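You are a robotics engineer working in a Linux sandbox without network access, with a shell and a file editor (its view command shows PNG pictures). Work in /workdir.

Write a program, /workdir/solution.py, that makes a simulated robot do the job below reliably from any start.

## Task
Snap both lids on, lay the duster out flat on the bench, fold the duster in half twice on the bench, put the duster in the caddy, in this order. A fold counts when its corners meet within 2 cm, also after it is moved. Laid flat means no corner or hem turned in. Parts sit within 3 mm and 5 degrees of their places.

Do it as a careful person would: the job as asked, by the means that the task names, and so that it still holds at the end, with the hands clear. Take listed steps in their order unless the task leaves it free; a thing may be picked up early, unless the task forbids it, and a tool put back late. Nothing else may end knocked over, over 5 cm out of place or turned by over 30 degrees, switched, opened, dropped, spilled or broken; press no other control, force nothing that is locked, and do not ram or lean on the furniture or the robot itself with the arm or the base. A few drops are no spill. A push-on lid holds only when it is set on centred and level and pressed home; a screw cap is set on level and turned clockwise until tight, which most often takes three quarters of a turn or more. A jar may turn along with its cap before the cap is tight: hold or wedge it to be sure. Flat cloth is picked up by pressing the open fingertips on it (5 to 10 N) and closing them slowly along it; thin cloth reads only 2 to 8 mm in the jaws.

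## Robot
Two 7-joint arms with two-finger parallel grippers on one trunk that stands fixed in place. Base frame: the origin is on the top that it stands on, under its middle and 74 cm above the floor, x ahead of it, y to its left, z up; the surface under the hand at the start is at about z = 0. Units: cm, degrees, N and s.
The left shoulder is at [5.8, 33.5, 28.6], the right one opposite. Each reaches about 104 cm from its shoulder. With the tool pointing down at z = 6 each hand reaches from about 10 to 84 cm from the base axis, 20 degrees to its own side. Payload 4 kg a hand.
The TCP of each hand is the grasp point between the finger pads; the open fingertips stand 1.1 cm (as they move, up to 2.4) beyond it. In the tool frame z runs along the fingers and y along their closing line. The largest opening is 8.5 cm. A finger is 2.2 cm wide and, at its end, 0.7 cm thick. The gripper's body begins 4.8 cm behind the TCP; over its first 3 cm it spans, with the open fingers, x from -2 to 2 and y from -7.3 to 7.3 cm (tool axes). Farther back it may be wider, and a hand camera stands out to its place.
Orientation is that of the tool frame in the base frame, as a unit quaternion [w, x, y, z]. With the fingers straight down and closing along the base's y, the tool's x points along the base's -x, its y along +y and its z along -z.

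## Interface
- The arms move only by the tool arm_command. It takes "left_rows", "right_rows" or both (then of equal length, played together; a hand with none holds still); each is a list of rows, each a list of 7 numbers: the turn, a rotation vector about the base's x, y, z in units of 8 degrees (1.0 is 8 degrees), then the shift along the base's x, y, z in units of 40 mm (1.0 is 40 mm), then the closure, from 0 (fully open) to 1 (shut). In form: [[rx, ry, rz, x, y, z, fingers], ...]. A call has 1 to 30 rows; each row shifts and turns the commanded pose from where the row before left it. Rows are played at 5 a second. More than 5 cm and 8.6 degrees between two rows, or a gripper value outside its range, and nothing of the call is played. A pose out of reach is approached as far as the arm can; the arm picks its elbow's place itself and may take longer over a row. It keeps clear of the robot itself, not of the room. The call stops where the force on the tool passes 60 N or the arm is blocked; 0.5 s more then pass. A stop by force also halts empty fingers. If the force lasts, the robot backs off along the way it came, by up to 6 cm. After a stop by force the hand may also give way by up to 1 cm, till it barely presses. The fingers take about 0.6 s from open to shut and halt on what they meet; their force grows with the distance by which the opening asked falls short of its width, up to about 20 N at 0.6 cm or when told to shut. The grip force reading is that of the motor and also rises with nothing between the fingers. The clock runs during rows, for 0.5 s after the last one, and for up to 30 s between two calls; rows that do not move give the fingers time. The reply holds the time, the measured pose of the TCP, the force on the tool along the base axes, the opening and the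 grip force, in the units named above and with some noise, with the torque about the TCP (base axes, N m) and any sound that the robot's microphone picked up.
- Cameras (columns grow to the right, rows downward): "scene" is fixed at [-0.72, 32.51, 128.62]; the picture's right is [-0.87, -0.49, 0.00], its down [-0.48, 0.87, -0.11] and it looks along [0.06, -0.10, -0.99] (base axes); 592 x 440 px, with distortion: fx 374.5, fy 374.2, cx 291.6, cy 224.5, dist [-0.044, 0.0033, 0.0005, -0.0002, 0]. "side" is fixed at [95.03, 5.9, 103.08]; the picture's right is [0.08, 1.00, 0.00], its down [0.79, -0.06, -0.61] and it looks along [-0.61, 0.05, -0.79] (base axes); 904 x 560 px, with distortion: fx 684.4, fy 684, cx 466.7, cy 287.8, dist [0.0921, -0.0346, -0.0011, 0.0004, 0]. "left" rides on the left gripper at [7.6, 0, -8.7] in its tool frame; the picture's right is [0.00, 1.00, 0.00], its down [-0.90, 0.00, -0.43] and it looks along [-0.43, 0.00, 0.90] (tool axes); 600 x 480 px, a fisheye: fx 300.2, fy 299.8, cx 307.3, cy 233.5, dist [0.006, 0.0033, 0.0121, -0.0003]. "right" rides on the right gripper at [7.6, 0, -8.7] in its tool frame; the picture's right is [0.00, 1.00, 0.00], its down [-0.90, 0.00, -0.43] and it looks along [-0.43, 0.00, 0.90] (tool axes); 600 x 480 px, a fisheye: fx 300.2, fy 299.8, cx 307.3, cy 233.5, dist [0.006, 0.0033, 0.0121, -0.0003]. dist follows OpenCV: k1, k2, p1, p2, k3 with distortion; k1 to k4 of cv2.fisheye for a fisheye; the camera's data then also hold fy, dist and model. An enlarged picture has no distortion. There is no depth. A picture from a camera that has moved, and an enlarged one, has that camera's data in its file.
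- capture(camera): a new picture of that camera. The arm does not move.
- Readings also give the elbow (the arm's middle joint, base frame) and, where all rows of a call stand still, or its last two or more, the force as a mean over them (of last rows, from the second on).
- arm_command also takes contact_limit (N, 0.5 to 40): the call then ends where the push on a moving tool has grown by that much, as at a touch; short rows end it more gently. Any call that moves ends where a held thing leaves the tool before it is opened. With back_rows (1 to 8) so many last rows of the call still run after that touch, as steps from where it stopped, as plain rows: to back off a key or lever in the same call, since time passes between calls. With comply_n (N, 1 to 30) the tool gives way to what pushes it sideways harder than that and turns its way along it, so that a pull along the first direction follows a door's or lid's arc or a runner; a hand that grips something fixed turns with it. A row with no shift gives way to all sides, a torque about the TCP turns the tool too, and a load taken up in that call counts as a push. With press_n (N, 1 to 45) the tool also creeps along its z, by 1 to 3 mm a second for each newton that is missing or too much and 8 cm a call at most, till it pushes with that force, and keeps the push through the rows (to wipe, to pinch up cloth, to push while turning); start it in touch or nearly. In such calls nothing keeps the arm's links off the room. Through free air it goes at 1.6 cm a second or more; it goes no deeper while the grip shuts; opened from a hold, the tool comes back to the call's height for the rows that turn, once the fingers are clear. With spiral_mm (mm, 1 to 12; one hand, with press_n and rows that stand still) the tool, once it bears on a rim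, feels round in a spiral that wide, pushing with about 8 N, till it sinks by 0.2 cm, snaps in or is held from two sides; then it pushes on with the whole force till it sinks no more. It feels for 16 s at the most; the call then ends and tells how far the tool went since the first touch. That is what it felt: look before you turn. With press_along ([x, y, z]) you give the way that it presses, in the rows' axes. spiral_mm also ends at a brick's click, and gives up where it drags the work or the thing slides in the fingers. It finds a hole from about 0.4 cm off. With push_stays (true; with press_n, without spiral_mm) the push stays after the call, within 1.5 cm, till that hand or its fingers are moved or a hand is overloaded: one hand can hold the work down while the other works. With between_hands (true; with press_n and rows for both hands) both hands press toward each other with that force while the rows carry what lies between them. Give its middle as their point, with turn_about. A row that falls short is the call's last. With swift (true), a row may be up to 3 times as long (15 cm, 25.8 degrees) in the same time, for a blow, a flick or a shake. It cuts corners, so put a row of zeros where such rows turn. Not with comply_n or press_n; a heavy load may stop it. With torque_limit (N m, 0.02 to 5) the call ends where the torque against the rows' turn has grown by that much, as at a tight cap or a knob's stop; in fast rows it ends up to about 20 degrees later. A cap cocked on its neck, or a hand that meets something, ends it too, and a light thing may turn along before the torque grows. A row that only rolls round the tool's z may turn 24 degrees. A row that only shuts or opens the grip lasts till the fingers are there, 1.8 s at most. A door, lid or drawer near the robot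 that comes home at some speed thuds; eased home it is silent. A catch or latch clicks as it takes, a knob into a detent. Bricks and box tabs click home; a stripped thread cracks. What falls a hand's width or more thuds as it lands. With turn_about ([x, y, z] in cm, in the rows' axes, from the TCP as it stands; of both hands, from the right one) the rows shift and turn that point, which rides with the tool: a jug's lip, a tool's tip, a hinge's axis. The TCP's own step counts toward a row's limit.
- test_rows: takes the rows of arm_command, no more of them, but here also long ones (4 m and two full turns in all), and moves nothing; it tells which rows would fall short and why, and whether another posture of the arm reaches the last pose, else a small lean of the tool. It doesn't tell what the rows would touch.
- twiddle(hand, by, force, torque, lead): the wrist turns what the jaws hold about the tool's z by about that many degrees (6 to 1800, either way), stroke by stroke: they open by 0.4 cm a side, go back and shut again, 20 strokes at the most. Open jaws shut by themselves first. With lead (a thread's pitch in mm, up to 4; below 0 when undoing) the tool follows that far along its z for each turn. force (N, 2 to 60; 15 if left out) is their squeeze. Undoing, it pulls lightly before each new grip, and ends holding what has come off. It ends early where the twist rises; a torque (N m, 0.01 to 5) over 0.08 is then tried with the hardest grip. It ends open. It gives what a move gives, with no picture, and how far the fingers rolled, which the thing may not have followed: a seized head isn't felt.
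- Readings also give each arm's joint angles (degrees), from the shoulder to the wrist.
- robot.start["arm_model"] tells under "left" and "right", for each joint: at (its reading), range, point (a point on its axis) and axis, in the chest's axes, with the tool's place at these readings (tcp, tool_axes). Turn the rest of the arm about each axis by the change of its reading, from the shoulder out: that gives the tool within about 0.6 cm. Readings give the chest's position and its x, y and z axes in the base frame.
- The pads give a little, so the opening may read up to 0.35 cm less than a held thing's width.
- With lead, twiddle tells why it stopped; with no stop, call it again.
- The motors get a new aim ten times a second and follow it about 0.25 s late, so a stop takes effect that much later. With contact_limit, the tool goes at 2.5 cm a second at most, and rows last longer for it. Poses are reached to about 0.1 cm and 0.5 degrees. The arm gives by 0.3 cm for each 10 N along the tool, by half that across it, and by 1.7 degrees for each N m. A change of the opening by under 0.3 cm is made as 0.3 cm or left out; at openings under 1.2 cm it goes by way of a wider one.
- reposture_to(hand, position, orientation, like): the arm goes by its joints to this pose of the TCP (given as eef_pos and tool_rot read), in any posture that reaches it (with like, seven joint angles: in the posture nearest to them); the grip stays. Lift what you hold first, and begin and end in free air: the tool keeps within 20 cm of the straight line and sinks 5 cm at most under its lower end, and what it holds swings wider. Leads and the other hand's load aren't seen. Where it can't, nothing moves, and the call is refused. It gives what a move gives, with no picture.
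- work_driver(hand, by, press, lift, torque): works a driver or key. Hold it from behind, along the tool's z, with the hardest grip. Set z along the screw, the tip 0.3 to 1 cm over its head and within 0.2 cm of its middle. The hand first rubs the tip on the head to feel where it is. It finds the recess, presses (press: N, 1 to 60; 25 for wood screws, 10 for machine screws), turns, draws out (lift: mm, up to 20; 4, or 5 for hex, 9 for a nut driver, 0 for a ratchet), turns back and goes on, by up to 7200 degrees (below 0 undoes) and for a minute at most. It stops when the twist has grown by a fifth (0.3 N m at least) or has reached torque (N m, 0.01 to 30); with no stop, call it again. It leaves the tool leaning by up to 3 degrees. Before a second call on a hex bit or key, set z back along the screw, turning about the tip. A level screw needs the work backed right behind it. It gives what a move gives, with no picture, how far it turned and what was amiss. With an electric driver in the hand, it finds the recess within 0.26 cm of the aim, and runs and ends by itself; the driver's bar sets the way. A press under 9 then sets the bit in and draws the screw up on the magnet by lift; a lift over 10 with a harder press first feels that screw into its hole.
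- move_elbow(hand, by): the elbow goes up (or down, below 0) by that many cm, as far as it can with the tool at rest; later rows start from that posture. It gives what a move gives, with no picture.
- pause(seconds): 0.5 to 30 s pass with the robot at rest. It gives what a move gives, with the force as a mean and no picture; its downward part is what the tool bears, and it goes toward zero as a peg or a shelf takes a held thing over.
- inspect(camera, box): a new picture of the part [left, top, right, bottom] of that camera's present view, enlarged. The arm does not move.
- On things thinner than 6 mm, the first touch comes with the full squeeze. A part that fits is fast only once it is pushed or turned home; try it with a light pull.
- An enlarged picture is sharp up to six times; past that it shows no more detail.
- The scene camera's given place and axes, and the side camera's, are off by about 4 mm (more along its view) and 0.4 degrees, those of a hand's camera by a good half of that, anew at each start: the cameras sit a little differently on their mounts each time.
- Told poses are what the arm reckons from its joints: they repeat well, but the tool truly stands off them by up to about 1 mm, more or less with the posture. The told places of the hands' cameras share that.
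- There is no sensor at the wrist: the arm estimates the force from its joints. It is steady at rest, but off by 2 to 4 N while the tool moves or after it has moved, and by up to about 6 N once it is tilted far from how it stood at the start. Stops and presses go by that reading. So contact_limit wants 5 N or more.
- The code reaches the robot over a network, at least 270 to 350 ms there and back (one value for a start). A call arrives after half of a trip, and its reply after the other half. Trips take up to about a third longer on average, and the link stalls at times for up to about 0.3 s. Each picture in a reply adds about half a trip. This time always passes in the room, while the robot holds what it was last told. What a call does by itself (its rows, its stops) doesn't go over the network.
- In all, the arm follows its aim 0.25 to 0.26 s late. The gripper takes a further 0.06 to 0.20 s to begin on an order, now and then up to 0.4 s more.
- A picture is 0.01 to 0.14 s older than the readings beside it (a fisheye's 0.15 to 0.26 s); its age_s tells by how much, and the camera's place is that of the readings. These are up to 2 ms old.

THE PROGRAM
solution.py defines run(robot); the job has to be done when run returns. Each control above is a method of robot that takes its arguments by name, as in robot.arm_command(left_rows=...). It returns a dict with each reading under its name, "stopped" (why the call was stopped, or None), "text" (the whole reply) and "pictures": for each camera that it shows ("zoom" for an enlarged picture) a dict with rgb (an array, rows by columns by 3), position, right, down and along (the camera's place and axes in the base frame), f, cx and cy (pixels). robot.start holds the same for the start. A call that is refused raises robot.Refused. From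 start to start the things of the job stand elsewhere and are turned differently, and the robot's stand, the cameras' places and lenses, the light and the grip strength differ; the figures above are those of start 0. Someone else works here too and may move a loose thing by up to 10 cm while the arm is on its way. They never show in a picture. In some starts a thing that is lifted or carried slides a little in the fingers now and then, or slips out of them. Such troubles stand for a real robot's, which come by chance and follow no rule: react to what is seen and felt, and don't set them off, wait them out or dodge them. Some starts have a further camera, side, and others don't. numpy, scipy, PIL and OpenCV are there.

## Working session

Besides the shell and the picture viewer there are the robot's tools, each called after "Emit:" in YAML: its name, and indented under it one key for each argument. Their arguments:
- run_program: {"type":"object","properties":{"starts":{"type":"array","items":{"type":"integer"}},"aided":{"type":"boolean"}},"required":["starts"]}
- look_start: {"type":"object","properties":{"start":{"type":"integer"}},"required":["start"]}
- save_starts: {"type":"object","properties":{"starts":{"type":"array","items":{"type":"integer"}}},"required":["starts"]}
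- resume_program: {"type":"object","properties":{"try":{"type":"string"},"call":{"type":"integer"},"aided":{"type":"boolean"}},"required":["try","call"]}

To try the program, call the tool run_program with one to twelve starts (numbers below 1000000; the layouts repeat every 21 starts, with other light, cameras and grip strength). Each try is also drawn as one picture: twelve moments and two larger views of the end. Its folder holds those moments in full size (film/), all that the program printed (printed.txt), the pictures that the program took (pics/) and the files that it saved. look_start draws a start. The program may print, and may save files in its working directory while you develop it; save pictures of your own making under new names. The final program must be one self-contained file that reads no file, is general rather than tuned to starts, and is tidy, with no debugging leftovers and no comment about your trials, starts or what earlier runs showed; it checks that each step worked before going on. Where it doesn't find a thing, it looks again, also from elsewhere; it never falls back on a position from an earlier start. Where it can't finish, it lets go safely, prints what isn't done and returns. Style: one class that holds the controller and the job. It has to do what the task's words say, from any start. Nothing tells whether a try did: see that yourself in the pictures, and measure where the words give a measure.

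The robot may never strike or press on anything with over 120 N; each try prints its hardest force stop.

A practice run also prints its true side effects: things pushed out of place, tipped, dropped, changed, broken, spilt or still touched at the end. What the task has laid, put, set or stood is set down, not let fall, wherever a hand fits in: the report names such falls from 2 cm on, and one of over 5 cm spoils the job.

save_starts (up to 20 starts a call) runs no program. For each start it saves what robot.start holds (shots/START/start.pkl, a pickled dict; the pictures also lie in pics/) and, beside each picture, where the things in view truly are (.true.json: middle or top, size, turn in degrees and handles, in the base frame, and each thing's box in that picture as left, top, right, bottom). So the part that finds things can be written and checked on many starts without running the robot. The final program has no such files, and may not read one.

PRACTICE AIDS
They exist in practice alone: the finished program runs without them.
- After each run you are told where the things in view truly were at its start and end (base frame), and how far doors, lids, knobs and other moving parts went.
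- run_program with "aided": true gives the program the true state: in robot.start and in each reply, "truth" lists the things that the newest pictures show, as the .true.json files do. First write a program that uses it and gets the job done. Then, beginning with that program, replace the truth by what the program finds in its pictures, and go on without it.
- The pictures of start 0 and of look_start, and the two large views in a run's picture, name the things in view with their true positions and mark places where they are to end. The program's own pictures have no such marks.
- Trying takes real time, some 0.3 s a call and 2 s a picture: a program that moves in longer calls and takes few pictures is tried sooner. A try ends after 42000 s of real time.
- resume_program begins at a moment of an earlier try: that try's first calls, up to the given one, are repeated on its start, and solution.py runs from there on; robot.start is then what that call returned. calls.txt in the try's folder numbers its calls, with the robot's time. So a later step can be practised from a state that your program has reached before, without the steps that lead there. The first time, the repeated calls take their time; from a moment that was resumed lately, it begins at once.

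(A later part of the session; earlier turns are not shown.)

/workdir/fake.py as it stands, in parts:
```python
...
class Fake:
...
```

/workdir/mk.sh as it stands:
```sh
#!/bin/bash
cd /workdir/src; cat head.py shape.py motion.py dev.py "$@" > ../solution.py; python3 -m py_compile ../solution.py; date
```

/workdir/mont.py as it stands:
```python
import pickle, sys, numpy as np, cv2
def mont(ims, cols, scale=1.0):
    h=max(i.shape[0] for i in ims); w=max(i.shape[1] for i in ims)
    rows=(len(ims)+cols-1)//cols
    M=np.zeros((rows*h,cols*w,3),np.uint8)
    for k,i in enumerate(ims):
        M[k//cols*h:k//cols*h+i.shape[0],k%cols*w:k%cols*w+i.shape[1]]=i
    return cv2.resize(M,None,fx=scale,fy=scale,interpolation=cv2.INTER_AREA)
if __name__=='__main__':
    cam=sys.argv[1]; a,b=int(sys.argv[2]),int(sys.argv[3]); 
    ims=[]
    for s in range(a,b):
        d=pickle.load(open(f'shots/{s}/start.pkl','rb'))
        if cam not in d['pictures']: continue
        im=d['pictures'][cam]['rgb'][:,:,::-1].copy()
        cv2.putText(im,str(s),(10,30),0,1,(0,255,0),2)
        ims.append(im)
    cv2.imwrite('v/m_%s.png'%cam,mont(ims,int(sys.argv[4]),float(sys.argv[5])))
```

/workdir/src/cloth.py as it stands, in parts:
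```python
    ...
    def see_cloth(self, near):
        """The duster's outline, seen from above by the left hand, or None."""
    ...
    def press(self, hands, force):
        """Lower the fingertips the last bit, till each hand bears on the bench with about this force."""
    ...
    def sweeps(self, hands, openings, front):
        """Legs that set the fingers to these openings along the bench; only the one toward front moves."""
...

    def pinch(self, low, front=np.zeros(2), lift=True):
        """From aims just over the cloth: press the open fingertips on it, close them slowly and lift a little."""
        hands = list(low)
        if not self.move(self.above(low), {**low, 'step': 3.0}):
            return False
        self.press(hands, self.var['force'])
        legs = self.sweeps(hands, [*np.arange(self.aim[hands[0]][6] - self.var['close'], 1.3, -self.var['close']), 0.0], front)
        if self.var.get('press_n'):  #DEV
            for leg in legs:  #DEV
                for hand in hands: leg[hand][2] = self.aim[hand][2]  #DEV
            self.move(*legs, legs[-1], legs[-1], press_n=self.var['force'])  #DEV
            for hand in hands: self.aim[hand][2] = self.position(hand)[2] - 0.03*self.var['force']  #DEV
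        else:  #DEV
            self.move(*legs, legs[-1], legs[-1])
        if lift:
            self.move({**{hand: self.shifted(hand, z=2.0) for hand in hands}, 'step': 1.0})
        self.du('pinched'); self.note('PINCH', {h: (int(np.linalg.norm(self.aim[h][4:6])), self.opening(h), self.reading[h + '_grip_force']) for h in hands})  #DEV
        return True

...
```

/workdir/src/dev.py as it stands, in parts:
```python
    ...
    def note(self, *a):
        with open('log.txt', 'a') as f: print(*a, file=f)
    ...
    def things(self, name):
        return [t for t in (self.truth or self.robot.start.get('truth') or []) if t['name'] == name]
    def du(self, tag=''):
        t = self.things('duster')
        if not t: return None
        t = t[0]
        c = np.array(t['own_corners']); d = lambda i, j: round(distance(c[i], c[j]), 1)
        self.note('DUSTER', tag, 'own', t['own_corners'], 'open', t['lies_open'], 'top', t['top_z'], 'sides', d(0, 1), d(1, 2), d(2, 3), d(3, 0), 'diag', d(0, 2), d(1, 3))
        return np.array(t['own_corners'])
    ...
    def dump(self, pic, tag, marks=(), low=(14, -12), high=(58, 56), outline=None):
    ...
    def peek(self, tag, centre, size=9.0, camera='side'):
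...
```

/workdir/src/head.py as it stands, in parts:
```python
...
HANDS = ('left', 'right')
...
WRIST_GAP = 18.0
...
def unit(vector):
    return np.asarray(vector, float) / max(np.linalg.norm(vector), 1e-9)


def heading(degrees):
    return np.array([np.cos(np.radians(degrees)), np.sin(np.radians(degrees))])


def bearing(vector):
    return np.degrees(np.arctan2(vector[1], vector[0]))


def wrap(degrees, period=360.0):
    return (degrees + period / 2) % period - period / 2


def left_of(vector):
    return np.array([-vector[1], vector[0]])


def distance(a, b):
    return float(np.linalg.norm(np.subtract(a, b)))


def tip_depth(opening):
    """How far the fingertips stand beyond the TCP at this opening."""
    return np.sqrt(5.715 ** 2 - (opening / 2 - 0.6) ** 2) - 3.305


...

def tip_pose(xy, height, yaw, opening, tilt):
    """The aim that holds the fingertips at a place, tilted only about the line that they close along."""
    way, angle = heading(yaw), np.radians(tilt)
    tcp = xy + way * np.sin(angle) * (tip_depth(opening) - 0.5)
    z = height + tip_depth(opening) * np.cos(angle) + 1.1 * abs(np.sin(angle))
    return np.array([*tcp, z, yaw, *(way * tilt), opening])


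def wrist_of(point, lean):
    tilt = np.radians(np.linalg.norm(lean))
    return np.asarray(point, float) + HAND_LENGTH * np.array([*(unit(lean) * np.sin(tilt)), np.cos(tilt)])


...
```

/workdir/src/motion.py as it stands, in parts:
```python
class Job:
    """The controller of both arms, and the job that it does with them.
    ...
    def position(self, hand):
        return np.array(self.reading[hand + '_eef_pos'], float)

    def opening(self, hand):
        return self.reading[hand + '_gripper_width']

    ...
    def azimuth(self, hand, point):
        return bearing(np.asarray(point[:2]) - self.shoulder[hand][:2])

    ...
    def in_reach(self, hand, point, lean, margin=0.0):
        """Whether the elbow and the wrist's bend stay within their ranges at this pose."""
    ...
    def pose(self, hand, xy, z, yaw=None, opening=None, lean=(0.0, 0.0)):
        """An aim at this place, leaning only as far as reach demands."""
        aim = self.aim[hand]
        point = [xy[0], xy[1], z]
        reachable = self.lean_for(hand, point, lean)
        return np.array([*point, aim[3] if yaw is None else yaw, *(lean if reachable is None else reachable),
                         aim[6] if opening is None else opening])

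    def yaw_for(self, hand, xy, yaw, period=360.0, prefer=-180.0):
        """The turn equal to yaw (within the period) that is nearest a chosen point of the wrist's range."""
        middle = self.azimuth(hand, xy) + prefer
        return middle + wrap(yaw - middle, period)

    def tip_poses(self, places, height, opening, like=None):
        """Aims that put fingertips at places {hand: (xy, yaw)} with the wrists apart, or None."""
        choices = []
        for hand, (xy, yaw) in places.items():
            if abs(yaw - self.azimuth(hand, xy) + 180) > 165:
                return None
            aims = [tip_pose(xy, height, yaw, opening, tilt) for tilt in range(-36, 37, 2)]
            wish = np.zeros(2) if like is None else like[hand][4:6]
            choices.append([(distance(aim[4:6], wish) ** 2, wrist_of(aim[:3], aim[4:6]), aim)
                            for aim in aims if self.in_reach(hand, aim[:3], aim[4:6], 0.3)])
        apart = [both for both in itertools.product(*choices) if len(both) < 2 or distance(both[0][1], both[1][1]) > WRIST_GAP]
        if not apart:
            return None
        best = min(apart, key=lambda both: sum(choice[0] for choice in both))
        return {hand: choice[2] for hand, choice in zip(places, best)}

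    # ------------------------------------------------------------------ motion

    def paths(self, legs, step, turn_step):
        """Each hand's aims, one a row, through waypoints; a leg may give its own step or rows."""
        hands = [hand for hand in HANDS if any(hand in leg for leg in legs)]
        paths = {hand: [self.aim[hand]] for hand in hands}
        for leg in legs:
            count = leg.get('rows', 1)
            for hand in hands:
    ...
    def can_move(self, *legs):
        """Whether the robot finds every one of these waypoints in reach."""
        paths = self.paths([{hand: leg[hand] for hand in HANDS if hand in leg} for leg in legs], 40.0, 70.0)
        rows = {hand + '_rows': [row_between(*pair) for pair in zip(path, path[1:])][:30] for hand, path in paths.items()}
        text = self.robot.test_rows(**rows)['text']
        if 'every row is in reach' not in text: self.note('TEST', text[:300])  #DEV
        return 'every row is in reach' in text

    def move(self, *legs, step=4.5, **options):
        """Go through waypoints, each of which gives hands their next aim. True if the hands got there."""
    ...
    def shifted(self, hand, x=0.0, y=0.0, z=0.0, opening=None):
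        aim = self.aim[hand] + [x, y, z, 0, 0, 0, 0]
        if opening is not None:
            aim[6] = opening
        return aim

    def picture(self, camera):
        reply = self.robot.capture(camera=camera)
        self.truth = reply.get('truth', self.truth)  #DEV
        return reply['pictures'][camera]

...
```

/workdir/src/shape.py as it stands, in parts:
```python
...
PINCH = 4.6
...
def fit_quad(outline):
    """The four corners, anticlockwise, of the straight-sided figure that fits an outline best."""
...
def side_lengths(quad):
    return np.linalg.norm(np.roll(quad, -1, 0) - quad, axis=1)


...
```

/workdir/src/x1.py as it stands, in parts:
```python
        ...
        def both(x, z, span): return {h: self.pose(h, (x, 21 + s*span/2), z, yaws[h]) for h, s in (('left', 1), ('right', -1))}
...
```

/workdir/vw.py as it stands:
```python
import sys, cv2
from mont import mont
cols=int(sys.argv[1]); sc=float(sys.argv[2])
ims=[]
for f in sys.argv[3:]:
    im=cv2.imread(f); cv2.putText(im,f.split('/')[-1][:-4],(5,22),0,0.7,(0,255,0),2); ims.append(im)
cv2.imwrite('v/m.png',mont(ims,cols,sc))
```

View /workdir/v/m.png

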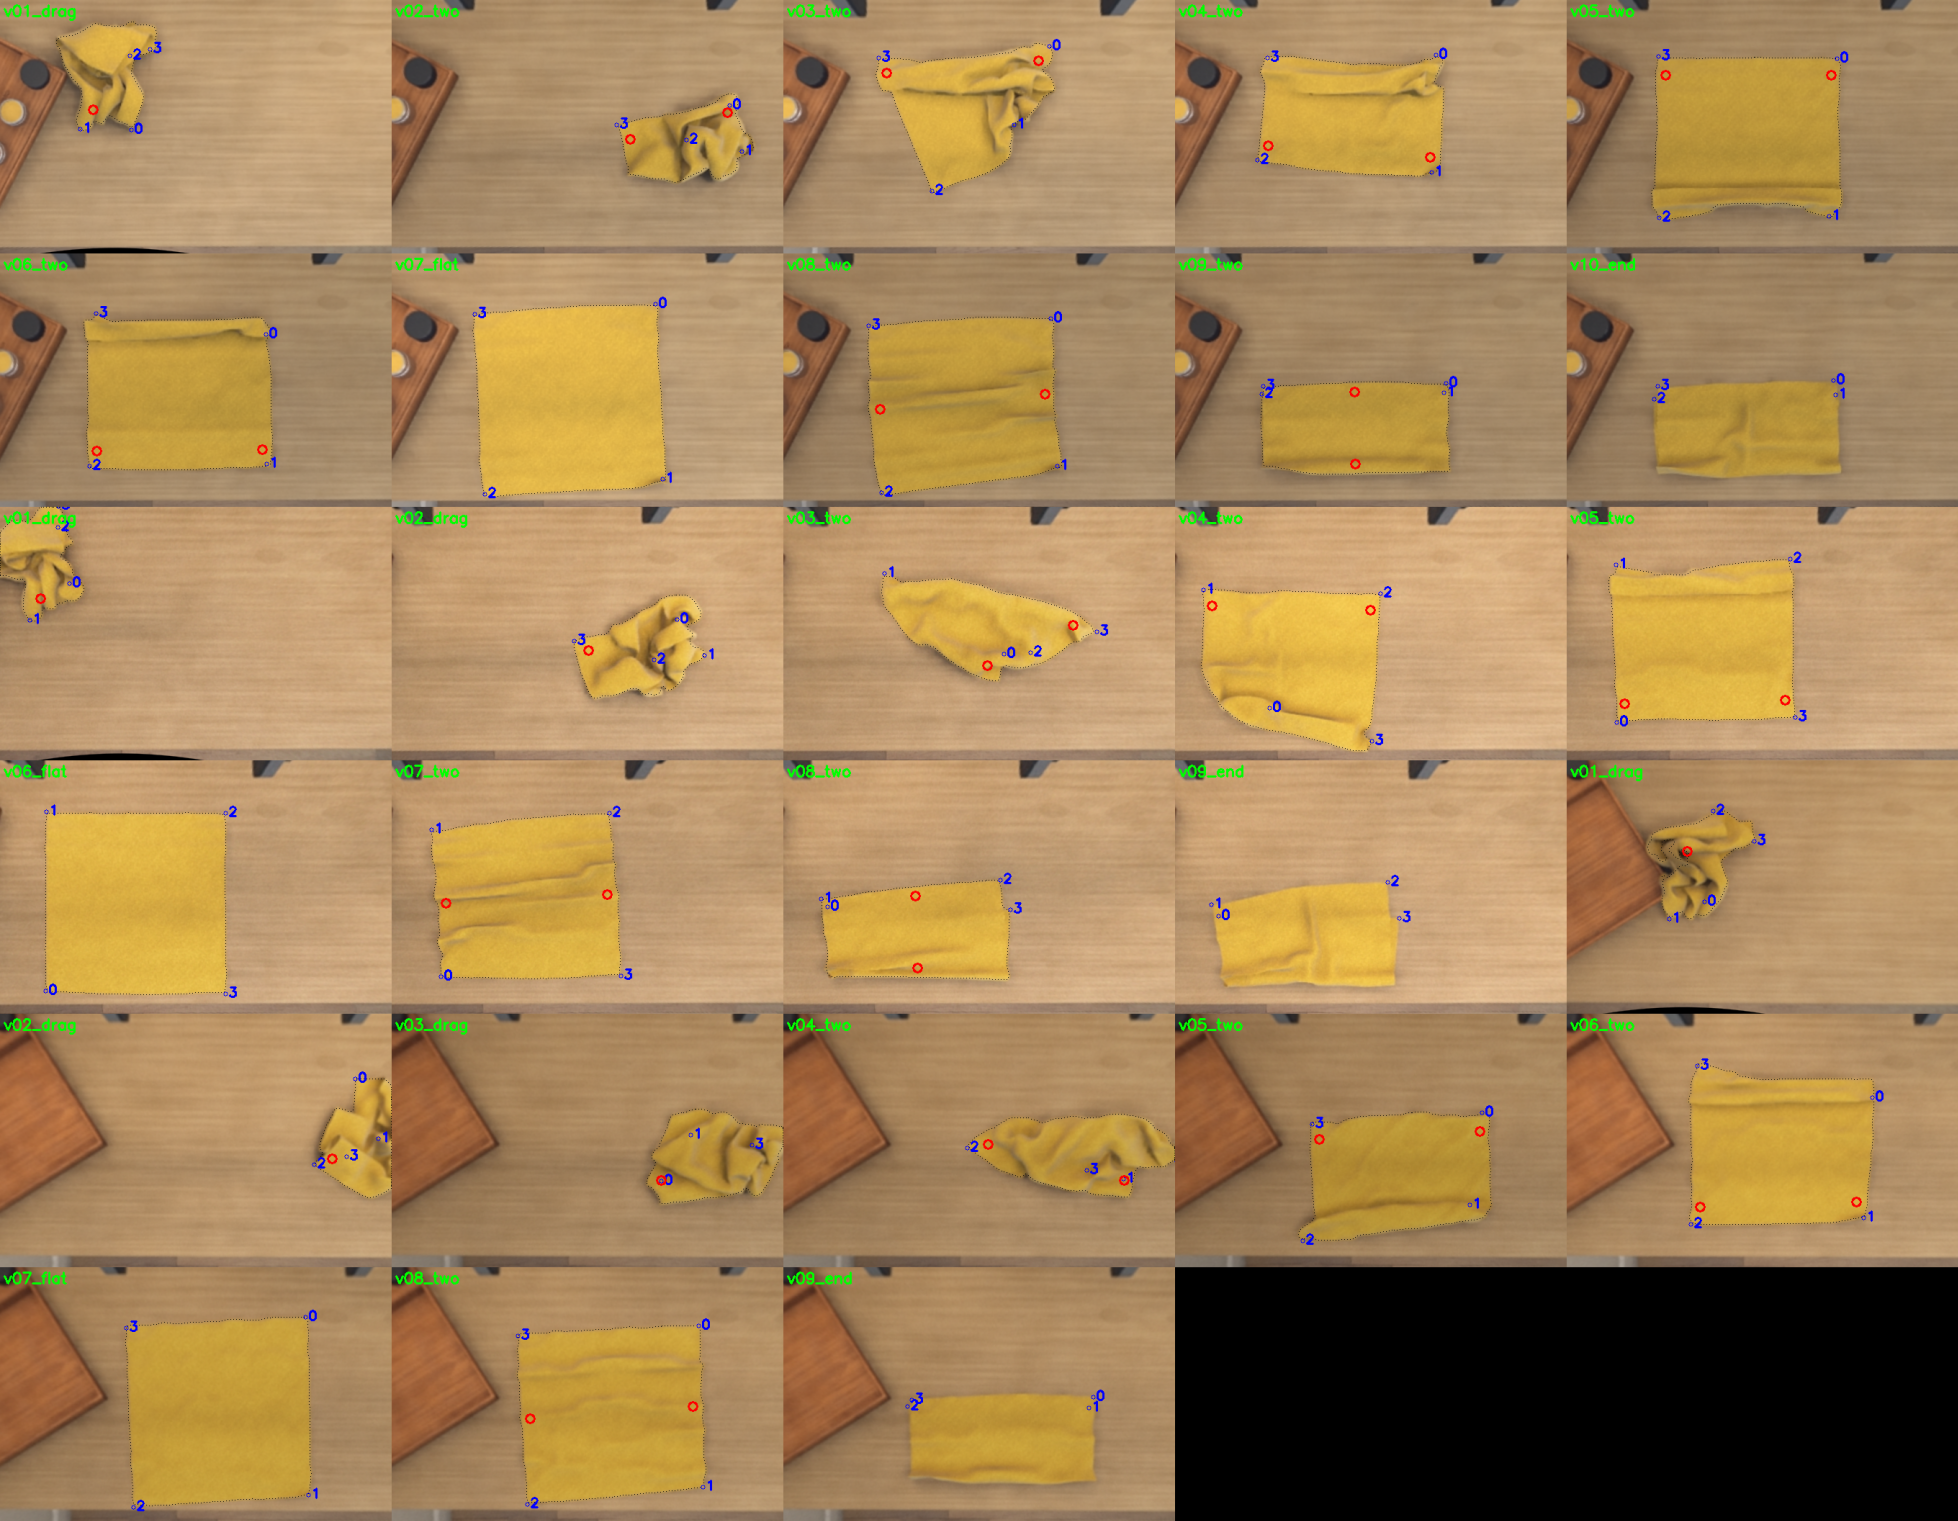

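```bash
cd /workdir && for d in 014_start6 014_start13; do echo == $d; grep -B6 -A0 'DUSTER pinched' runs/$d/log.txt | tail -7 | cut -c1-190; done; for d in runs/01[123]_*; do echo == $d; grep -E -B5 'DUSTER pinched' $d/log.txt | tail -12 | cut -c1-190; done 2>/dev/null | head -50
```

```text
== 014_start6
  . t=312.1 (927s) L [50.7, 19.4, 3.0] y-179 l6 F[0, -1, 1] w4.56 g0.1 R [38.0, 19.1, 2.9] y1 l4 F[2, 0, 1] w4.62 g0.0 
  . t=313.2 (932s) L [50.7, 19.3, 2.6] y-179 l6 F[-1, -1, 2] w4.56 g0.0 R [38.0, 19.1, 2.5] y1 l4 F[2, 1, 2] w4.62 g0.1 
  . t=314.3 (936s) L [50.7, 19.4, 2.4] y-179 l6 F[0, -1, 4] w4.56 g0.5 R [38.1, 19.2, 2.4] y1 l4 F[2, 0, 6] w4.62 g0.6 
  . t=315.3 (942s) L [50.7, 19.4, 2.4] y-179 l6 F[-2, 0, 9] w4.59 g1.3 R [38.1, 19.1, 2.4] y1 l4 F[2, 0, 7] w4.62 g0.5 
  . t=318.9 (967s) L [50.8, 19.3, 2.6] y-179 l6 F[-1, -1, 8] w0.2 g35.9 R [38.1, 19.2, 2.7] y1 l4 F[0, 0, 6] w0.24 g35.5 
  . t=320.2 (976s) L [50.6, 19.4, 4.3] y-179 l6 F[0, 0, 1] w0.2 g35.7 R [38.0, 19.1, 4.3] y1 l4 F[1, 0, 0] w0.24 g36.0 
DUSTER pinched own [[35.9, 33.0, 0.1], [38.6, 33.9, 0.2], [39.7, 4.1, 0.1], [37.3, 5.1, 0.1]] open 0.46 top 4.4 sides 2.8 29.8 2.6 27.9 diag 29.1 28.8
== 014_start13
  . t=289.4 (805s) L [37.4, 11.0, 2.9] y-358 l6 F[0, 1, 0] w4.64 g0.1 R [50.1, 11.3, 2.8] y-178 l4 F[-1, 1, 3] w4.64 g0.2 
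  . t=290.4 (809s) L [37.4, 11.0, 2.4] y-358 l6 F[0, -1, 3] w4.64 g0.3 R [50.1, 11.3, 2.5] y-178 l4 F[-1, 2, 3] w4.64 g0.2 
  . t=291.4 (813s) L [37.4, 11.0, 2.4] y-358 l6 F[-1, 0, 8] w4.64 g1.1 R [50.1, 11.4, 2.4] y-178 l4 F[-2, 0, 9] w4.64 g0.7 
  . t=292.4 (818s) L [37.4, 11.0, 2.4] y-358 l6 F[-2, 0, 11] w4.69 g1.1 R [50.2, 11.4, 2.4] y-178 l4 F[-4, -2, 12] w4.69 g1.5 
  . t=300.1 (872s) L [37.4, 11.0, 2.6] y-358 l6 F[-1, 1, 11] w0.44 g5.8 R [50.3, 11.4, 2.7] y-178 l4 F[0, 1, 11] w0.35 g7.1 OFF0.6 
  . t=301.9 (886s) L [37.3, 11.0, 4.2] y-358 l6 F[0, 0, -1] w0.24 g40.0 R [50.1, 11.3, 4.0] y-178 l4 F[0, 2, 0] w0.33 g6.4 
DUSTER pinched own [[41.1, -3.3, 0.3], [38.8, -4.4, 0.2], [34.5, 23.1, 0.1], [41.1, 26.0, 0.1]] open 0.48 top 3.6 sides 2.6 27.8 7.2 29.3 diag 27.2 30.5
== runs/011_start0
== runs/012_start0
== runs/013_start0
  . t=305.0 (34s) L [35.4, 16.2, 2.5] y-360 l6 F[2, 0, 6] w4.39 g1.6 R [47.7, 16.3, 2.4] y-180 l6 F[-2, -1, 6] w4.64 g1.0 
  . t=306.2 (41s) L [35.4, 16.2, 2.5] y-360 l6 F[2, 0, 6] w4.39 g1.1 R [47.7, 16.3, 2.4] y-180 l6 F[-2, -1, 7] w4.64 g1.4 OFF0.6 
  . t=310.0 (63s) L [35.4, 16.3, 2.9] y-360 l6 F[1, 1, 7] w0.86 g19.4 R [47.8, 16.4, 2.7] y-180 l6 F[-1, 2, 6] w0.94 g19.4 OFF0.6 
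  . t=311.2 (71s) L [35.3, 16.3, 4.5] y-360 l6 F[0, 0, -1] w0.47 g13.0 R [47.7, 16.2, 4.0] y-180 l6 F[-2, 0, -2] w0.72 g16.2 
DUSTER pinched own [[34.0, 2.4, 0.3], [34.2, 2.4, 0.8], [32.8, 28.5, 0.1], [34.8, 29.0, 0.1]] open 0.43 top 4.0
--
  . t=346.3 (165s) R [38.0, 5.2, 2.4] y-186 l0 F[-1, -1, 4] w4.68 g1.0 
  . t=347.5 (169s) R [38.0, 5.1, 2.4] y-186 l0 F[-1, -1, 5] w4.68 g0.5 
  . t=348.7 (173s) R [38.0, 5.2, 2.3] y-186 l0 F[-1, 0, 6] w4.72 g1.4 
  . t=356.1 (209s) R [38.3, 7.3, 2.7] y-186 l0 F[0, -3, 7] w0.76 g5.2 
  . t=357.8 (219s) R [38.2, 7.3, 4.3] y-186 l0 F[-1, 0, -1] w0.36 g20.2 
DUSTER pinched own [[31.6, 19.3, 0.1], [31.2, 17.6, 0.1], [30.5, 18.6, 0.4], [33.3, 19.8, 0.2]] open 0.23 top 4.2
```

```bash
cd /workdir && cat > an1.py <<'E'
import glob,re,numpy as np,ast
for d in sorted(glob.glob('runs/014_*')):
    L=[l for l in open(d+'/log.txt') if not l.startswith('  . ')]
    out=[]
    for i,l in enumerate(L):
        if l.startswith('PINCH') and 'right' not in l:
            w=ast.literal_eval(l[6:])['left'][1]
            nx=[m for m in L[i:] if m.startswith(('DUSTER look','DUSTER  own'))]
            if not nx: continue
            c=np.array(ast.literal_eval(re.search(r'own (\[\[.*\]\])',nx[0]).group(1)))
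            ff=float(L[0].split()[-1])
            out.append(f"{w}:{ff+42-c[:,1].min():.0f}")
    print(d,out)
E
python3 an1.py
```

```text
runs/014_start10 ['0.44:23', '0.44:27', '0.24:29', '0.28:35']
runs/014_start12 ['0.44:16', '0.2:37']
runs/014_start13 ['0.4:18', '0.24:32']
runs/014_start14 ['0.75:10', '0.47:15', '0.23:26', '0.47:31', '0.31:31', '0.31:27']
runs/014_start15 ['0.48:26', '0.29:28', '0.33:28', '0.48:23']
runs/014_start16 ['0.47:10', '0.74:18', '0.27:33']
runs/014_start17 ['0.36:22', '0.36:32', '0.4:29', '0.28:27', '0.28:27', '0.24:34']
runs/014_start19 ['0.6:15', '0.4:21', '0.47:20', '0.45:11', '0.4:32']
runs/014_start3 ['1.15:25', '0.41:27', '0.22:31']
runs/014_start6 ['0.41:19']
runs/014_start7 ['0.43:26', '1.08:34', '0.24:31', '0.24:34', '1.08:30']
runs/014_start9 ['0.48:18', '0.23:35', '0.6:22', '0.56:25']
```

```bash
cd /workdir && cp src/cloth.py src/cloth_v2.py && python3 - <<'E'
import re
p='src/head.py'; s=open(p).read()
old=s[s.index('def tip_pose('):s.index('def wrist_of(')]
new='''def tip_pose(xy, height, yaw, opening, tilt, pitch=(0.0, 0.0)):
    """The aim that holds the fingertips at a place, tilted about the line that they close along.

    Shut fingers may also be pitched along that line.
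    """
    lean = heading(yaw) * tilt + pitch
    up = unit(wrist_of(np.zeros(3), lean))
    heel = 1.1 * abs(np.sin(np.radians(tilt))) + 0.75 * np.sin(np.radians(np.linalg.norm(pitch)))
    depth = tip_depth(opening)
    return np.array([*(xy + up[:2] * (depth - 0.5)), height + depth * up[2] + heel, yaw, *lean, opening])


'''
s=s.replace(old,new); open(p,'w').write(s)
p='src/motion.py'; s=open(p).read()
old=s[s.index('    def tip_poses('):s.index('    # ------------------------------------------------------------------ motion')]
new='''    def tip_poses(self, places, height, opening, like=None, pitch=(0.0, 0.0)):
        """Aims that put fingertips at places {hand: (xy, yaw)} with the wrists apart, or None.

        The hands lean as nearly as they can by like, a lean for each.
        """
        choices = []
        for hand, (xy, yaw) in places.items():
            if abs(yaw - self.azimuth(hand, xy) + 180) > 165:
                return None
            aims = [tip_pose(xy, height, yaw, opening, tilt, pitch) for tilt in range(-36, 37, 2)]
            wish = np.zeros(2) if like is None else like[hand]
            choices.append([(((aim[4:6] - wish) @ heading(yaw)) ** 2, wrist_of(aim[:3], aim[4:6]), aim)
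                            for aim in aims if self.in_reach(hand, aim[:3], aim[4:6], 0.3)])
        apart = [both for both in itertools.product(*choices) if len(both) < 2 or distance(both[0][1], both[1][1]) > WRIST_GAP]
        if not apart:
            return None
        best = min(apart, key=lambda both: sum(choice[0] for choice in both))
        return {hand: choice[2] for hand, choice in zip(places, best)}

'''
s=s.replace(old,new); open(p,'w').write(s)
p='src/cloth.py'; s=open(p).read()
head=s[:s.index('    def pinch(self')]
rest='''    def pinch(self, low, front=np.zeros(2), force=7.0, step=0.8):
        """From aims just over the cloth: press the open fingertips on it, close them slowly and lift a little."""
        hands = list(low)
        if not self.move(self.above(low), {**low, 'step': 3.0}):
            return False
        self.press(hands, force)
        legs = self.sweeps(hands, [*np.arange(self.aim[hands[0]][6] - step, 1.3, -step), 0.0], front)
        self.move(*legs, legs[-1], legs[-1])
        self.du('closed'); self.note('CLOSED', [self.opening(h) for h in hands])  #DEV
        self.move({**{hand: self.shifted(hand, z=2.0) for hand in hands}, 'step': 1.0})
        self.du('pinched'); self.note('PINCH', {h: (int(np.linalg.norm(self.aim[h][4:6])), self.opening(h), self.reading[h + '_grip_force']) for h in hands})  #DEV
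        return True

    def above(self, aims, height=13.0):
        return {hand: self.pose(hand, aim[:2], height, aim[3], aim[6], aim[4:6]) for hand, aim in aims.items()}

    def release(self, hands, front=np.zeros(2)):
        """Open fingers that rest on the cloth, which smooths their pinch out, and rise."""
        self.move(*self.sweeps(hands, np.arange(1.3, PINCH + 1.3, 0.7), front))
        self.move({**{hand: self.shifted(hand, z=3.0) for hand in hands}, 'step': 1.5}, self.above({hand: self.aim[hand] for hand in hands}))

    def put_back(self, hands, front=np.zeros(2)):
        """Lower fingers that have just pinched onto the bench again, and let go."""
        self.move({**{hand: self.shifted(hand, z=-2.0) for hand in hands}, 'step': 1.0})
        self.release(hands, front)

    def laying(self, places, way, hang, drag, floor, pitch=0.0):
        """Legs that draw hanging cloth down along a way, to end with the fingertips at places; or None.

        The hands always go farther ahead than down, so the cloth stays taut and takes no pleat.
        """
        legs, like = [], None
        for back, height, share in ((0.0, 0.0, 1.0), (3.5, 1.2, 1.0), (3.5 + (hang + drag) / 2, 1.2 + hang / 2, 0.6),
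                                    (5.0 + hang + drag, 2.7 + hang, 0.0)):
            aims = self.tip_poses({hand: (xy - back * way, yaw) for hand, (xy, yaw) in places.items()},
                                  floor + height, 0.0, like, pitch * share * way)
            if aims is None:
                return None
            like = {hand: aim[4:6] for hand, aim in aims.items()}
            legs.insert(0, {**aims, 'step': 1.2 if back == 0 else 2.5})
        return legs

    def plan_two(self, spots, front, ends, lay, leans=None, opening=PINCH):
        """A plan to pinch two spots {hand: xy}, turn them in the air and lay the cloth down along lay's way.

        ends is where the point between the fingertips is to arrive. None if the plan is out of reach.
        """
        line, span = bearing(spots['left'] - spots['right']), distance(spots['left'], spots['right'])
        final = line + wrap(bearing(lay['way']) + 90 - line, 180) if lay.get('either') else bearing(lay['way']) + 90
        turn = wrap(final - line)
        starts, goals = {}, {}
        for hand, sign in zip(HANDS, (1, -1)):
            goal = ends + sign * span / 2 * heading(final)
            shift = (self.azimuth(hand, goal) - self.azimuth(hand, spots[hand]) - turn) / 2
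            yaw = self.yaw_for(hand, spots[hand], line + 90 * (1 + sign), 180 if span > 21 else 360, shift - 180)
            starts[hand], goals[hand] = (spots[hand], yaw), (goal, yaw + turn)
        low = self.tip_poses(starts, 0.8, opening, leans)
        legs = self.laying(goals, **{key: lay[key] for key in lay if key != 'either'}) if low else None
        arms = [np.linspace(self.shoulder[hand][:2], spots[hand], 30) for hand in HANDS]
        gap = np.linalg.norm(arms[0][:, None] - arms[1][None], axis=2).min()
        if not legs or gap < 0.3 * span:
            return None
        plan = {'starts': starts, 'goals': goals, 'low': low, 'front': front, 'lay': lay, 'legs': legs, 'final': final}
        plan['lift'] = self.carrying(plan, legs[0])
        plan['cost'] = sum(np.linalg.norm(low[hand][4:6]) for hand in HANDS) + 30 * (1 - gap / span)
        return plan if plan['lift'] else None

    def carrying(self, plan, top):
        """Legs that lift both hands from their pinch and turn them, a fixed span apart, to the aims of top."""
        starts = plan['starts']
        middle, line = (starts['left'][0] + starts['right'][0]) / 2, starts['left'][0] - starts['right'][0]
        middle = middle - plan['front'] * plan['low']['left'][6] / 2
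        turn = top['left'][3] - starts['left'][1]
        goal = (top['left'][:3] + top['right'][:3]) / 2
        legs = []
        for done, risen in ((0.0, 0.45), (0.0, 0.85), (0.2, 1.0), (0.45, 1.0), (0.72, 1.0)):
            places = {hand: (middle + (goal[:2] - middle) * done + sign * (np.linalg.norm(line) - 0.3) / 2 * heading(bearing(line) + turn * done),
                             starts[hand][1] + turn * done) for hand, sign in zip(HANDS, (1, -1))}
            blend = {hand: (plan['low'][hand] + (top[hand] - plan['low'][hand]) * done)[4:6] for hand in HANDS}
            aims = self.tip_poses(places, (goal[2] - 2.4) * risen, 0.0, blend)
            if aims is None:
                return None
            legs.append({**aims, 'step': 3.0})
        return legs + [top]

    def feasible(self, plan):
        return plan is not None and self.can_move(self.above(plan['low']), plan['low'], *plan['lift'], *plan['legs'][1:])

    def draw_off(self, hands, way):
        """Let go of a fold: loosen the fingers and draw them off it."""
        self.move({**{hand: self.shifted(hand, z=0.5, opening=1.8) for hand in hands}, 'rows': 3})
        self.move({**{hand: self.shifted(hand, *(2.5 * way), 2.5) for hand in hands}, 'step': 1.0},
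                  self.above({hand: self.shifted(hand, *(2.5 * way)) for hand in hands}))
'''
open(p,'w').write(head+rest)
E
cat > src/x8.py <<'E'

    def setup(self):
        self.front_edge = 55.5
    def own(self):
        return np.array(self.things('duster')[0]['own_corners'])[:, :2]
    def gaps(self, tag, way):
        c = np.array(self.things('duster')[0]['own_corners']); r = (c - c.mean(0))
        self.note('GAPS', tag, 'along', (r[:, :2] @ way).round(1), 'across', (r[:, :2] @ left_of(way)).round(1), 'z', c[:, 2], 'top', self.things('duster')[0]['top_z'])
    def go(self, plan, tag, **pinch):
        way = plan['lay']['way']
        self.note('FEASIBLE', tag, self.feasible(plan), round(plan['cost']))
        self.pinch(plan['low'], plan['front'], **pinch)
        self.move(*plan['lift'], {'rows': 3}); self.gaps('hang', way)
        self.move(*plan['legs']); self.gaps('laid', way)
        c = np.mean([self.position(h) for h in HANDS], 0); self.peek(tag + 'laid', c - [*(5*way), 0], 18)
        self.draw_off(HANDS, way); self.gaps('off', way)
        self.outline = self.see_cloth(self.own().mean(0) + 6*way); self.dump(self.seen, tag, outline=self.outline)
        self.note('SIDES', side_lengths(fit_quad(self.outline)).round(1))
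        self.peek(tag + 'off', c - [*(5*way), 0], 18)
    def work(self):
        V = self.V
        self.picture('scene')
        c = self.own(); home = np.array([38.0, c.mean(0)[1]])
        mids = (c + np.roll(c, -1, 0)) / 2
        L, R = mids[np.argmax(mids[:, 1])], mids[np.argmin(mids[:, 1])]
        u = unit(L - R); back = left_of(u) * V['e1'] / 2
        way = heading(-34)
        plan = self.plan_two({'left': L - 1.6*u + back, 'right': R + 1.6*u + back}, np.zeros(2), home + 6.5*way,
                             dict(way=way, hang=13.8, drag=0.0, floor=0.3, pitch=V['pitch']), opening=4.0)
        self.go(plan, 'f1', force=8.0, step=0.45)
        c = self.own(); quad = fit_quad(self.outline)
        depth = np.sort(c @ way); across = c @ left_of(way)
        low2 = [min([p for p, a in zip(c, across) if (a > across.mean()) == s], key=lambda p: p @ way) for s in (True, False)]
        u = unit(low2[0] - low2[1]); w = -left_of(u); hem = (low2[0] + low2[1]) / 2
        rel = self.outline - hem; near = np.abs(rel @ u) < 2
        a, b = (rel[near] @ w).min(), (rel[near] @ w).max()
        self.note('HEM seen at', round(a, 2), 'fold at', round(b, 2))
        spots = {'left': hem + (a + V['inset'])*w, 'right': hem + (b - 1.2)*w}
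        way2 = heading(0)
        plan = self.plan_two(spots, np.zeros(2), home + 6.5*way2, dict(way=way2, hang=13.8, drag=0.0, floor=0.55, pitch=V['pitch']),
                             {'left': -V['lean']*w, 'right': 4*w}, opening=4.0)
        self.go(plan, 'f2', force=V['force'], step=0.45)
    V = dict(e1=0.9, pitch=30.0, inset=1.2, lean=10.0, force=8.0)

def run(robot):
    Job(robot).work()
E
./mk.sh cloth.py x8.py; grep -n ' 20[0-9]\.[0-9]' runs/014_start13/calls.txt | cut -c1-120; grep -n ' 22[0-9]\.[0-9]' runs/014_start16/calls.txt | cut -c1-120; cat fake.py | head -60
```

```text
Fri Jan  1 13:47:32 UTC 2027
72:72 202.0 s arm_command
73:73 203.6 s arm_command
74:74 207.2 s arm_command
75:75 207.5 s capture
86:86 220.1 s arm_command
87:87 221.9 s arm_command
88:88 226.2 s arm_command
89:89 226.5 s capture
"""Kinematic stand-in used to catch slips of the pen before a real run."""
import pickle, sys, os, glob, numpy as np, importlib.util
from scipy.spatial.transform import Rotation as R
class Fake:
    class Refused(Exception): pass
    def __init__(s, start, pkls):
        s.start = pickle.load(open(f'/workdir/shots/{start}/start.pkl','rb')); s.r = dict(s.start); s.pk = pkls; s.k = 0
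        s.r['clock']=0
        import json; t=json.load(open(f'/workdir/shots/{start}/pics/000_scene.true.json')); s.start['truth']=t if isinstance(t,list) else t['things']
    def arm_command(s, left_rows=None, right_rows=None, **o):
        r = s.r = dict(s.r); r['stopped']=None; r['text']=''
        for h, rows in (('left',left_rows),('right',right_rows)):
            if not rows: continue
            assert 0<len(rows)<=30
            w,x,y,z=r[h+'_tool_rot']; q=R.from_quat([x,y,z,w]); p=np.array(r[h+'_eef_pos'],float)
            for row in rows:
                assert np.linalg.norm(row[:3])*8<=8.6 and np.linalg.norm(row[3:6])*4<=5.0 and 0<=row[6]<=1,row
                q=R.from_rotvec(np.array(row[:3])*8,degrees=True)*q; p=p+4*np.array(row[3:6])
            x,y,z,w=q.as_quat(); r[h+'_tool_rot']=[w,x,y,z]; r[h+'_eef_pos']=p.tolist()
            wd=r[h+'_gripper_width']=round(max(0.5,(1-rows[-1][6])*8.53),2); r[h+'_grip_force']=20
            r[h+'_contact_force']=[0,0,max(0,32*(np.sqrt(5.715**2-(wd/2-.6)**2)-3.305+0.12-p[2]))]
        r['clock']=round(r['clock']+0.85+0.2*len(left_rows or right_rows),1)
        return r
    def test_rows(s, **k): return {'text':'every row is in reach'}
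    def reposture_to(s, **k): return s.r
    def capture(s, camera):
        if camera=='side': return {'pictures':{'side':s.start['pictures']['side']}}
        d=pickle.load(open(s.pk[min(s.k,len(s.pk)-1)],'rb')); s.k+=1
        return {'pictures':{camera:d['pic']},'truth':d['truth']}
    def inspect(s, camera, box): return {'pictures':{'zoom':s.start['pictures']['scene']}}
if __name__=='__main__':
    pk=[os.path.abspath(p) for p in sys.argv[2:]]
    os.makedirs('/tmp/fk',exist_ok=True); os.chdir('/tmp/fk'); [os.remove(f) for f in glob.glob('*')]
    sp=importlib.util.spec_from_file_location('sol','/workdir/solution.py'); m=importlib.util.module_from_spec(sp); sp.loader.exec_module(m)
    m.run(Fake(int(sys.argv[1]),pk))
```

```bash
cd /workdir && python3 fake.py 13 runs/014_start13/v06_flat.pkl runs/014_start13/v08_two.pkl 2>&1 | tail -4; cut -c1-150 /tmp/fk/log.txt | grep -v DUSTER | head -20
cat > t2.py <<'E'
import sys,pickle,numpy as np,os
sys.path.insert(0,'/workdir'); os.chdir('/tmp/fk')
import solution as S, fake
from solution import *
j=S.Job(fake.Fake(13,[]))
for cy in (11,18,26):
    home=np.array([38.,cy]); w=heading(-34); hem=home-8*w
    p=j.plan_two({'left':hem+1.2*w,'right':hem+14.8*w},np.zeros(2),home+[6.5,0],dict(way=heading(0),hang=13.8,drag=0.,floor=.55,pitch=30.),{'left':-10*w,'right':4*w},4.0)
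    print(cy, p and (p['cost'],{h:p['low'][h].round(1) for h in HANDS},{h:p['legs'][-1][h].round(1) for h in HANDS}))
E
python3 t2.py
```

```text
  File "/workdir/solution.py", line 643, in go
    way = plan['lay']['way']
          ~~~~^^^^^^^
TypeError: 'NoneType' object is not subscriptable
FEASIBLE f1 True 0
  . t=6.8 (0s) L [38.9, 26.2, 14.3] y-115 l0 F[0, 0, 0] w4.41 g20 R [38.7, -3.2, 14.8] y-82 l0 F[0, 0, 0] w4.41 g20 
  . t=9.0 (0s) L [38.4, 25.6, 3.0] y-91 l0 F[0, 0, 0] w4.0 g20 R [38.1, -2.4, 3.0] y-91 l0 F[0, 0, 0] w4.0 g20 
  . t=10.0 (0s) L [38.4, 25.6, 2.6] y-91 l0 F[0, 0, 0] w4.0 g20 R [38.1, -2.4, 2.6] y-91 l0 F[0, 0, 0] w4.0 g20 
  . t=11.0 (0s) L [38.4, 25.6, 2.2] y-91 l0 F[0, 0, 4] w4.0 g20 R [38.1, -2.4, 2.2] y-91 l0 F[0, 0, 4] w4.0 g20 
  . t=12.0 (0s) L [38.4, 25.6, 2.1] y-91 l0 F[0, 0, 9] w4.0 g20 R [38.1, -2.4, 2.1] y-91 l0 F[0, 0, 9] w4.0 g20 
  . t=14.4 (0s) L [38.4, 25.6, 2.2] y-91 l0 F[0, 0, 10] w0.5 g20 R [38.1, -2.4, 2.2] y-91 l0 F[0, 0, 10] w0.5 g20 
CLOSED [0.5, 0.5]
  . t=15.7 (0s) L [38.4, 25.6, 4.2] y-91 l0 F[0, 0, 0] w0.5 g20 R [38.1, -2.4, 4.2] y-91 l0 F[0, 0, 0] w0.5 g20 
PINCH {'left': (0, 0.5, 20), 'right': (0, 0.5, 20)}
  . t=20.0 (0s) L [35.6, 30.1, 19.2] y-124 l0 F[0, 0, 0] w0.5 g20 R [20.0, 6.9, 19.2] y-124 l0 F[0, 0, 0] w0.5 g20 
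GAPS hang along [ 21.6  -4.4 -21.6   4.4] across [ -4.4 -21.7   4.3  21.8] z [0.1 0.5 0.1 0.1] top 0.7
  . t=23.9 (0s) L [52.0, 19.0, 2.7] y-124 l30 F[0, 0, 0] w0.5 g20 R [36.3, -4.2, 2.7] y-124 l30 F[0, 0, 0] w0.5 g20 
GAPS laid along [ 21.6  -4.4 -21.6   4.4] across [ -4.4 -21.7   4.3  21.8] z [0.1 0.5 0.1 0.1] top 0.7
  . t=25.4 (0s) L [52.0, 19.0, 3.2] y-124 l30 F[0, 0, 0] w1.8 g20 R [36.3, -4.2, 3.2] y-124 l30 F[0, 0, 0] w1.8 g20 
  . t=27.4 (0s) L [54.1, 17.6, 13.0] y-124 l30 F[0, 0, 0] w1.8 g20 R [38.4, -5.6, 13.0] y-124 l30 F[0, 0, 0] w1.8 g20 
GAPS off along [ 21.6  -4.4 -21.6   4.4] across [ -4.4 -21.7   4.3  21.8] z [0.1 0.5 0.1 0.1] top 0.7
  . t=31.9 (0s) L [44.1, 8.2, 35.0] y-180 l0 F[0, 0, 0] w8.53 g20 R [38.0, -19.0, 26.0] y-124 l0 F[0, 0, 0] w8.53 g20 
SIDES [13.7 30.7 17.7 33.4]
HEM seen at -0.42 fold at 15.53
11 None
18 None
26 (np.float64(7.999999999999993), {'left': array([ 32.3,  29.8,   3.1, -34. ,  -1.7,   1.1,   4. ]), 'right': array([  43.8,   22.1,    3.1, -214. ,    5. ,   -3.4,    4. ])}, {'left': array([ 45.4,  32.8,   3. , -90. ,  30. ,   0. ,   0. ]), 'right': array([  45.4,   18.9,    3.1, -270. ,   30. ,  -10. ,    0. ])})
```

```bash
cd /workdir && sed -i 's/heading(-34)/heading(-58)/; s/home = np.array(\[38.0, c.mean(0)\[1\]\])/home = np.array([36.0, c.mean(0)[1] + 1])/' src/x8.py && sed -i 's/heading(-34)/heading(-58)/; s/\[38.,cy\]/[36.,cy]/' t2.py && sed -i 's/+ 180) > 165/+ 180) > 168/' src/motion.py && ./mk.sh cloth.py x8.py && python3 t2.py;  python3 fake.py 13 runs/014_start13/v06_flat.pkl runs/014_start13/v08_two.pkl 2>&1 | tail -2; grep -E 'FEAS|t=(2[0-9])' /tmp/fk/log.txt | cut -c1-150
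```

```text
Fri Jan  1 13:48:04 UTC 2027
11 (np.float64(14.0), {'left': array([ 32.2,  17. ,   3.2, -58. ,  -5.3,   8.5,   4. ]), 'right': array([  39.7,    5.1,    3.1, -238. ,    2.1,   -3.4,    4. ])}, {'left': array([ 43.4,  17.9,   3.1, -90. ,  30. ,   4. ,   0. ]), 'right': array([  43.4,    4. ,    3.1, -270. ,   30. ,   -6. ,    0. ])})
18 (np.float64(10.0), {'left': array([ 32.3,  23.9,   3.1, -58. ,  -3.2,   5.1,   4. ]), 'right': array([  39.7,   12.1,    3.1, -238. ,    2.1,   -3.4,    4. ])}, {'left': array([ 43.4,  25. ,   3.1, -90. ,  30. ,   6. ,   0. ]), 'right': array([  43.4,   11.1,    3.1, -270. ,   30. ,   -4. ,    0. ])})
26 (np.float64(10.0), {'left': array([ 32.3,  31.9,   3.1, -58. ,  -3.2,   5.1,   4. ]), 'right': array([  39.7,   20.1,    3.1, -238. ,    2.1,   -3.4,    4. ])}, {'left': array([ 43.4,  32.9,   3.1, -90. ,  30. ,   4. ,   0. ]), 'right': array([  43.4,   19. ,    3.1, -270. ,   30. ,   -6. ,    0. ])})
          ~~~~^^^^^^^
TypeError: 'NoneType' object is not subscriptable
FEASIBLE f1 True 0
  . t=20.6 (0s) L [41.4, 30.5, 19.2] y-148 l0 F[0, 0, 0] w0.5 g20 R [17.6, 15.6, 19.2] y-148 l0 F[0, 0, 0] w0.5 g20 
  . t=24.5 (0s) L [51.8, 13.7, 2.7] y-148 l30 F[0, 0, 0] w0.5 g20 R [28.1, -1.1, 2.7] y-148 l30 F[0, 0, 0] w0.5 g20 
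  . t=26.0 (0s) L [51.8, 13.7, 3.2] y-148 l30 F[0, 0, 0] w1.8 g20 R [28.1, -1.1, 3.2] y-148 l30 F[0, 0, 0] w1.8 g20 
  . t=28.1 (0s) L [53.1, 11.6, 13.0] y-148 l30 F[0, 0, 0] w1.8 g20 R [29.4, -3.2, 13.0] y-148 l30 F[0, 0, 0] w1.8 g20 
```

Emit:
resume_program:
  try: "014_start13"
  call: 75
  aided: true

```text
start 13: the program ran to its end; ended at 274 s after 33 calls; force stops 0; side effects: none; picture: runs/015_start13/film.png
truly, at the start (base frame, cm): pot lid middle [38.2, -43.3, 3.0], turned 165.0 degrees; pot lid middle [17.8, -37.7, 3.0], turned 165.0 degrees; duster middle [23.6, -5.3, 2.1], its own corners [[27.3, 0.0, 0.1], [33.7, -6.8, 0.1], [17.6, -1.9, 1.5], [13.8, -1.8, 0.1]], 19% lying open; bench top [16.5, 25.0, 0.0], turned -90.0 degrees; caddy top [31.8, -26.4, 0.6], turned -15.0 degrees; caddy middle [30.9, -29.9, 2.3], turned 165.0 degrees; yellow plug middle [35.8, 65.5, 2.1], turned 90.0 degrees
truly, at the end (base frame, cm): pot lid middle [38.2, -43.3, 3.0], turned 165.0 degrees; pot lid middle [17.8, -37.7, 3.0], turned 165.0 degrees; duster middle [35.2, 11.0, 0.9], its own corners [[25.3, 13.3, 1.0], [28.4, 19.5, 0.1], [31.0, 20.1, 0.1], [29.1, 11.4, 0.1]], 29% lying open; bench top [16.5, 25.0, 0.0], turned -90.0 degrees; caddy top [31.8, -26.4, 0.6], turned -15.0 degrees; caddy middle [30.9, -29.9, 2.3], turned 165.0 degrees
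```

```bash
cd /workdir; grep -v '^  \. ' runs/015_start13/log.txt | sed 's/ open .*sides/ sides/' | cut -c1-200; grep -E 'l3[0-9]|l29' runs/015_start13/log.txt | cut -c1-200; ls runs/015_start13; python3 vw.py 3 1.0 runs/015_start13/[pv]*.png
```

```text
FEASIBLE f1 True 0
DUSTER closed own [[52.4, -4.1, 0.1], [24.6, -4.1, 0.4], [24.8, 27.5, 0.1], [52.6, 27.4, 0.1]] sides 27.8 31.6 27.8 31.5 diag 42.0 42.1
CLOSED [0.24, 0.24]
DUSTER pinched own [[51.8, -4.2, 0.1], [24.5, -4.1, 0.4], [24.8, 27.4, 0.1], [52.3, 27.2, 0.1]] sides 27.3 31.5 27.5 31.4 diag 41.6 41.9
PINCH {'left': (0, 0.24, 32.1), 'right': (0, 0.24, 37.1)}
GAPS hang along [ 0.3  0.  -0.4  0. ] across [-15.8 -15.7  15.9  15.6] z [2.8 2.6 2.9 2.7] top 18.3
GAPS laid along [ 0.4 -0.  -0.1 -0.3] across [-15.8 -15.7  15.9  15.6] z [0.2 0.5 0.2 0.1] top 2.0
GAPS off along [ 0.4 -0.  -0.1 -0.3] across [-15.8 -15.7  15.9  15.6] z [0.2 0.4 0.2 0.1] top 1.8
SIDES [15.3 31.2 15.6 31.9]
HEM seen at -0.33 fold at 15.05
FEASIBLE f2 True 14
DUSTER closed own [[20.0, 11.6, 0.2], [19.9, 12.1, 0.4], [43.6, 27.0, 0.3], [44.4, 27.0, 0.1]] sides 0.5 28.0 0.8 28.9 diag 28.2 28.7
CLOSED [0.24, 0.35]
DUSTER pinched own [[19.9, 11.5, 0.2], [19.8, 12.0, 0.3], [43.4, 26.8, 0.3], [44.4, 26.9, 0.1]] sides 0.5 27.9 1.0 28.9 diag 28.0 28.8
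PINCH {'left': (10, 0.24, 33.2), 'right': (4, 0.35, 33.4)}
GAPS hang along [-0.8 -2.9  0.6  3.2] across [-2.1  3.1  3.1 -4.1] z [0.1 3.  3.  0.1] top 18.7
GAPS laid along [-3.2 -0.1  2.5  0.6] across [-2.8  3.4  4.  -4.7] z [1.  0.1 0.1 0.1] top 2.5
GAPS off along [-3.2 -0.1  2.5  0.6] across [-2.8  3.4  4.  -4.7] z [1.  0.1 0.1 0.1] top 2.5
SIDES [18.2 15.7 15.6 19.6]
  . t=229.0 (44s) L [51.7, 13.8, 2.7] y-148 l30 F[-1, 2, 0] w0.24 g32.7 R [28.1, -1.1, 2.8] y-148 l30 F[-1, 3, 2] w0.24 g37.2 
  . t=231.4 (52s) L [51.7, 13.8, 3.3] y-148 l30 F[0, 1, -1] w1.8 g0.0 R [28.1, -1.1, 3.3] y-148 l30 F[-1, 2, -1] w1.85 g0.1 
  . t=234.1 (56s) L [53.0, 11.6, 13.0] y-148 l30 F[1, 0, 0] w1.8 g0.1 R [29.4, -3.2, 13.0] y-148 l30 F[0, 2, 0] w1.85 g0.0 
  . t=262.5 (139s) L [43.2, 19.4, 3.2] y-90 l31 F[1, -1, 1] w0.24 g33.6 R [43.5, 6.0, 3.2] y-270 l30 F[0, 2, 2] w0.35 g33.2 
  . t=264.8 (147s) L [43.2, 19.4, 3.7] y-90 l31 F[0, -1, 1] w1.76 g0.0 R [43.6, 5.9, 3.7] y-270 l30 F[1, 2, 0] w1.85 g0.1 
  . t=267.6 (152s) L [45.7, 19.4, 13.0] y-90 l31 F[0, 0, 2] w1.76 g0.1 R [46.0, 5.9, 13.2] y-270 l30 F[1, 2, 0] w1.85 g0.1 
calls.txt
film
film.png
log.txt
p01_f1laid.png
p03_f1off.png
p04_f2laid.png
p06_f2off.png
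pics
printed.txt
solution.py
v02_f1.pkl
v02_f1.png
v05_f2.pkl
v05_f2.png
```

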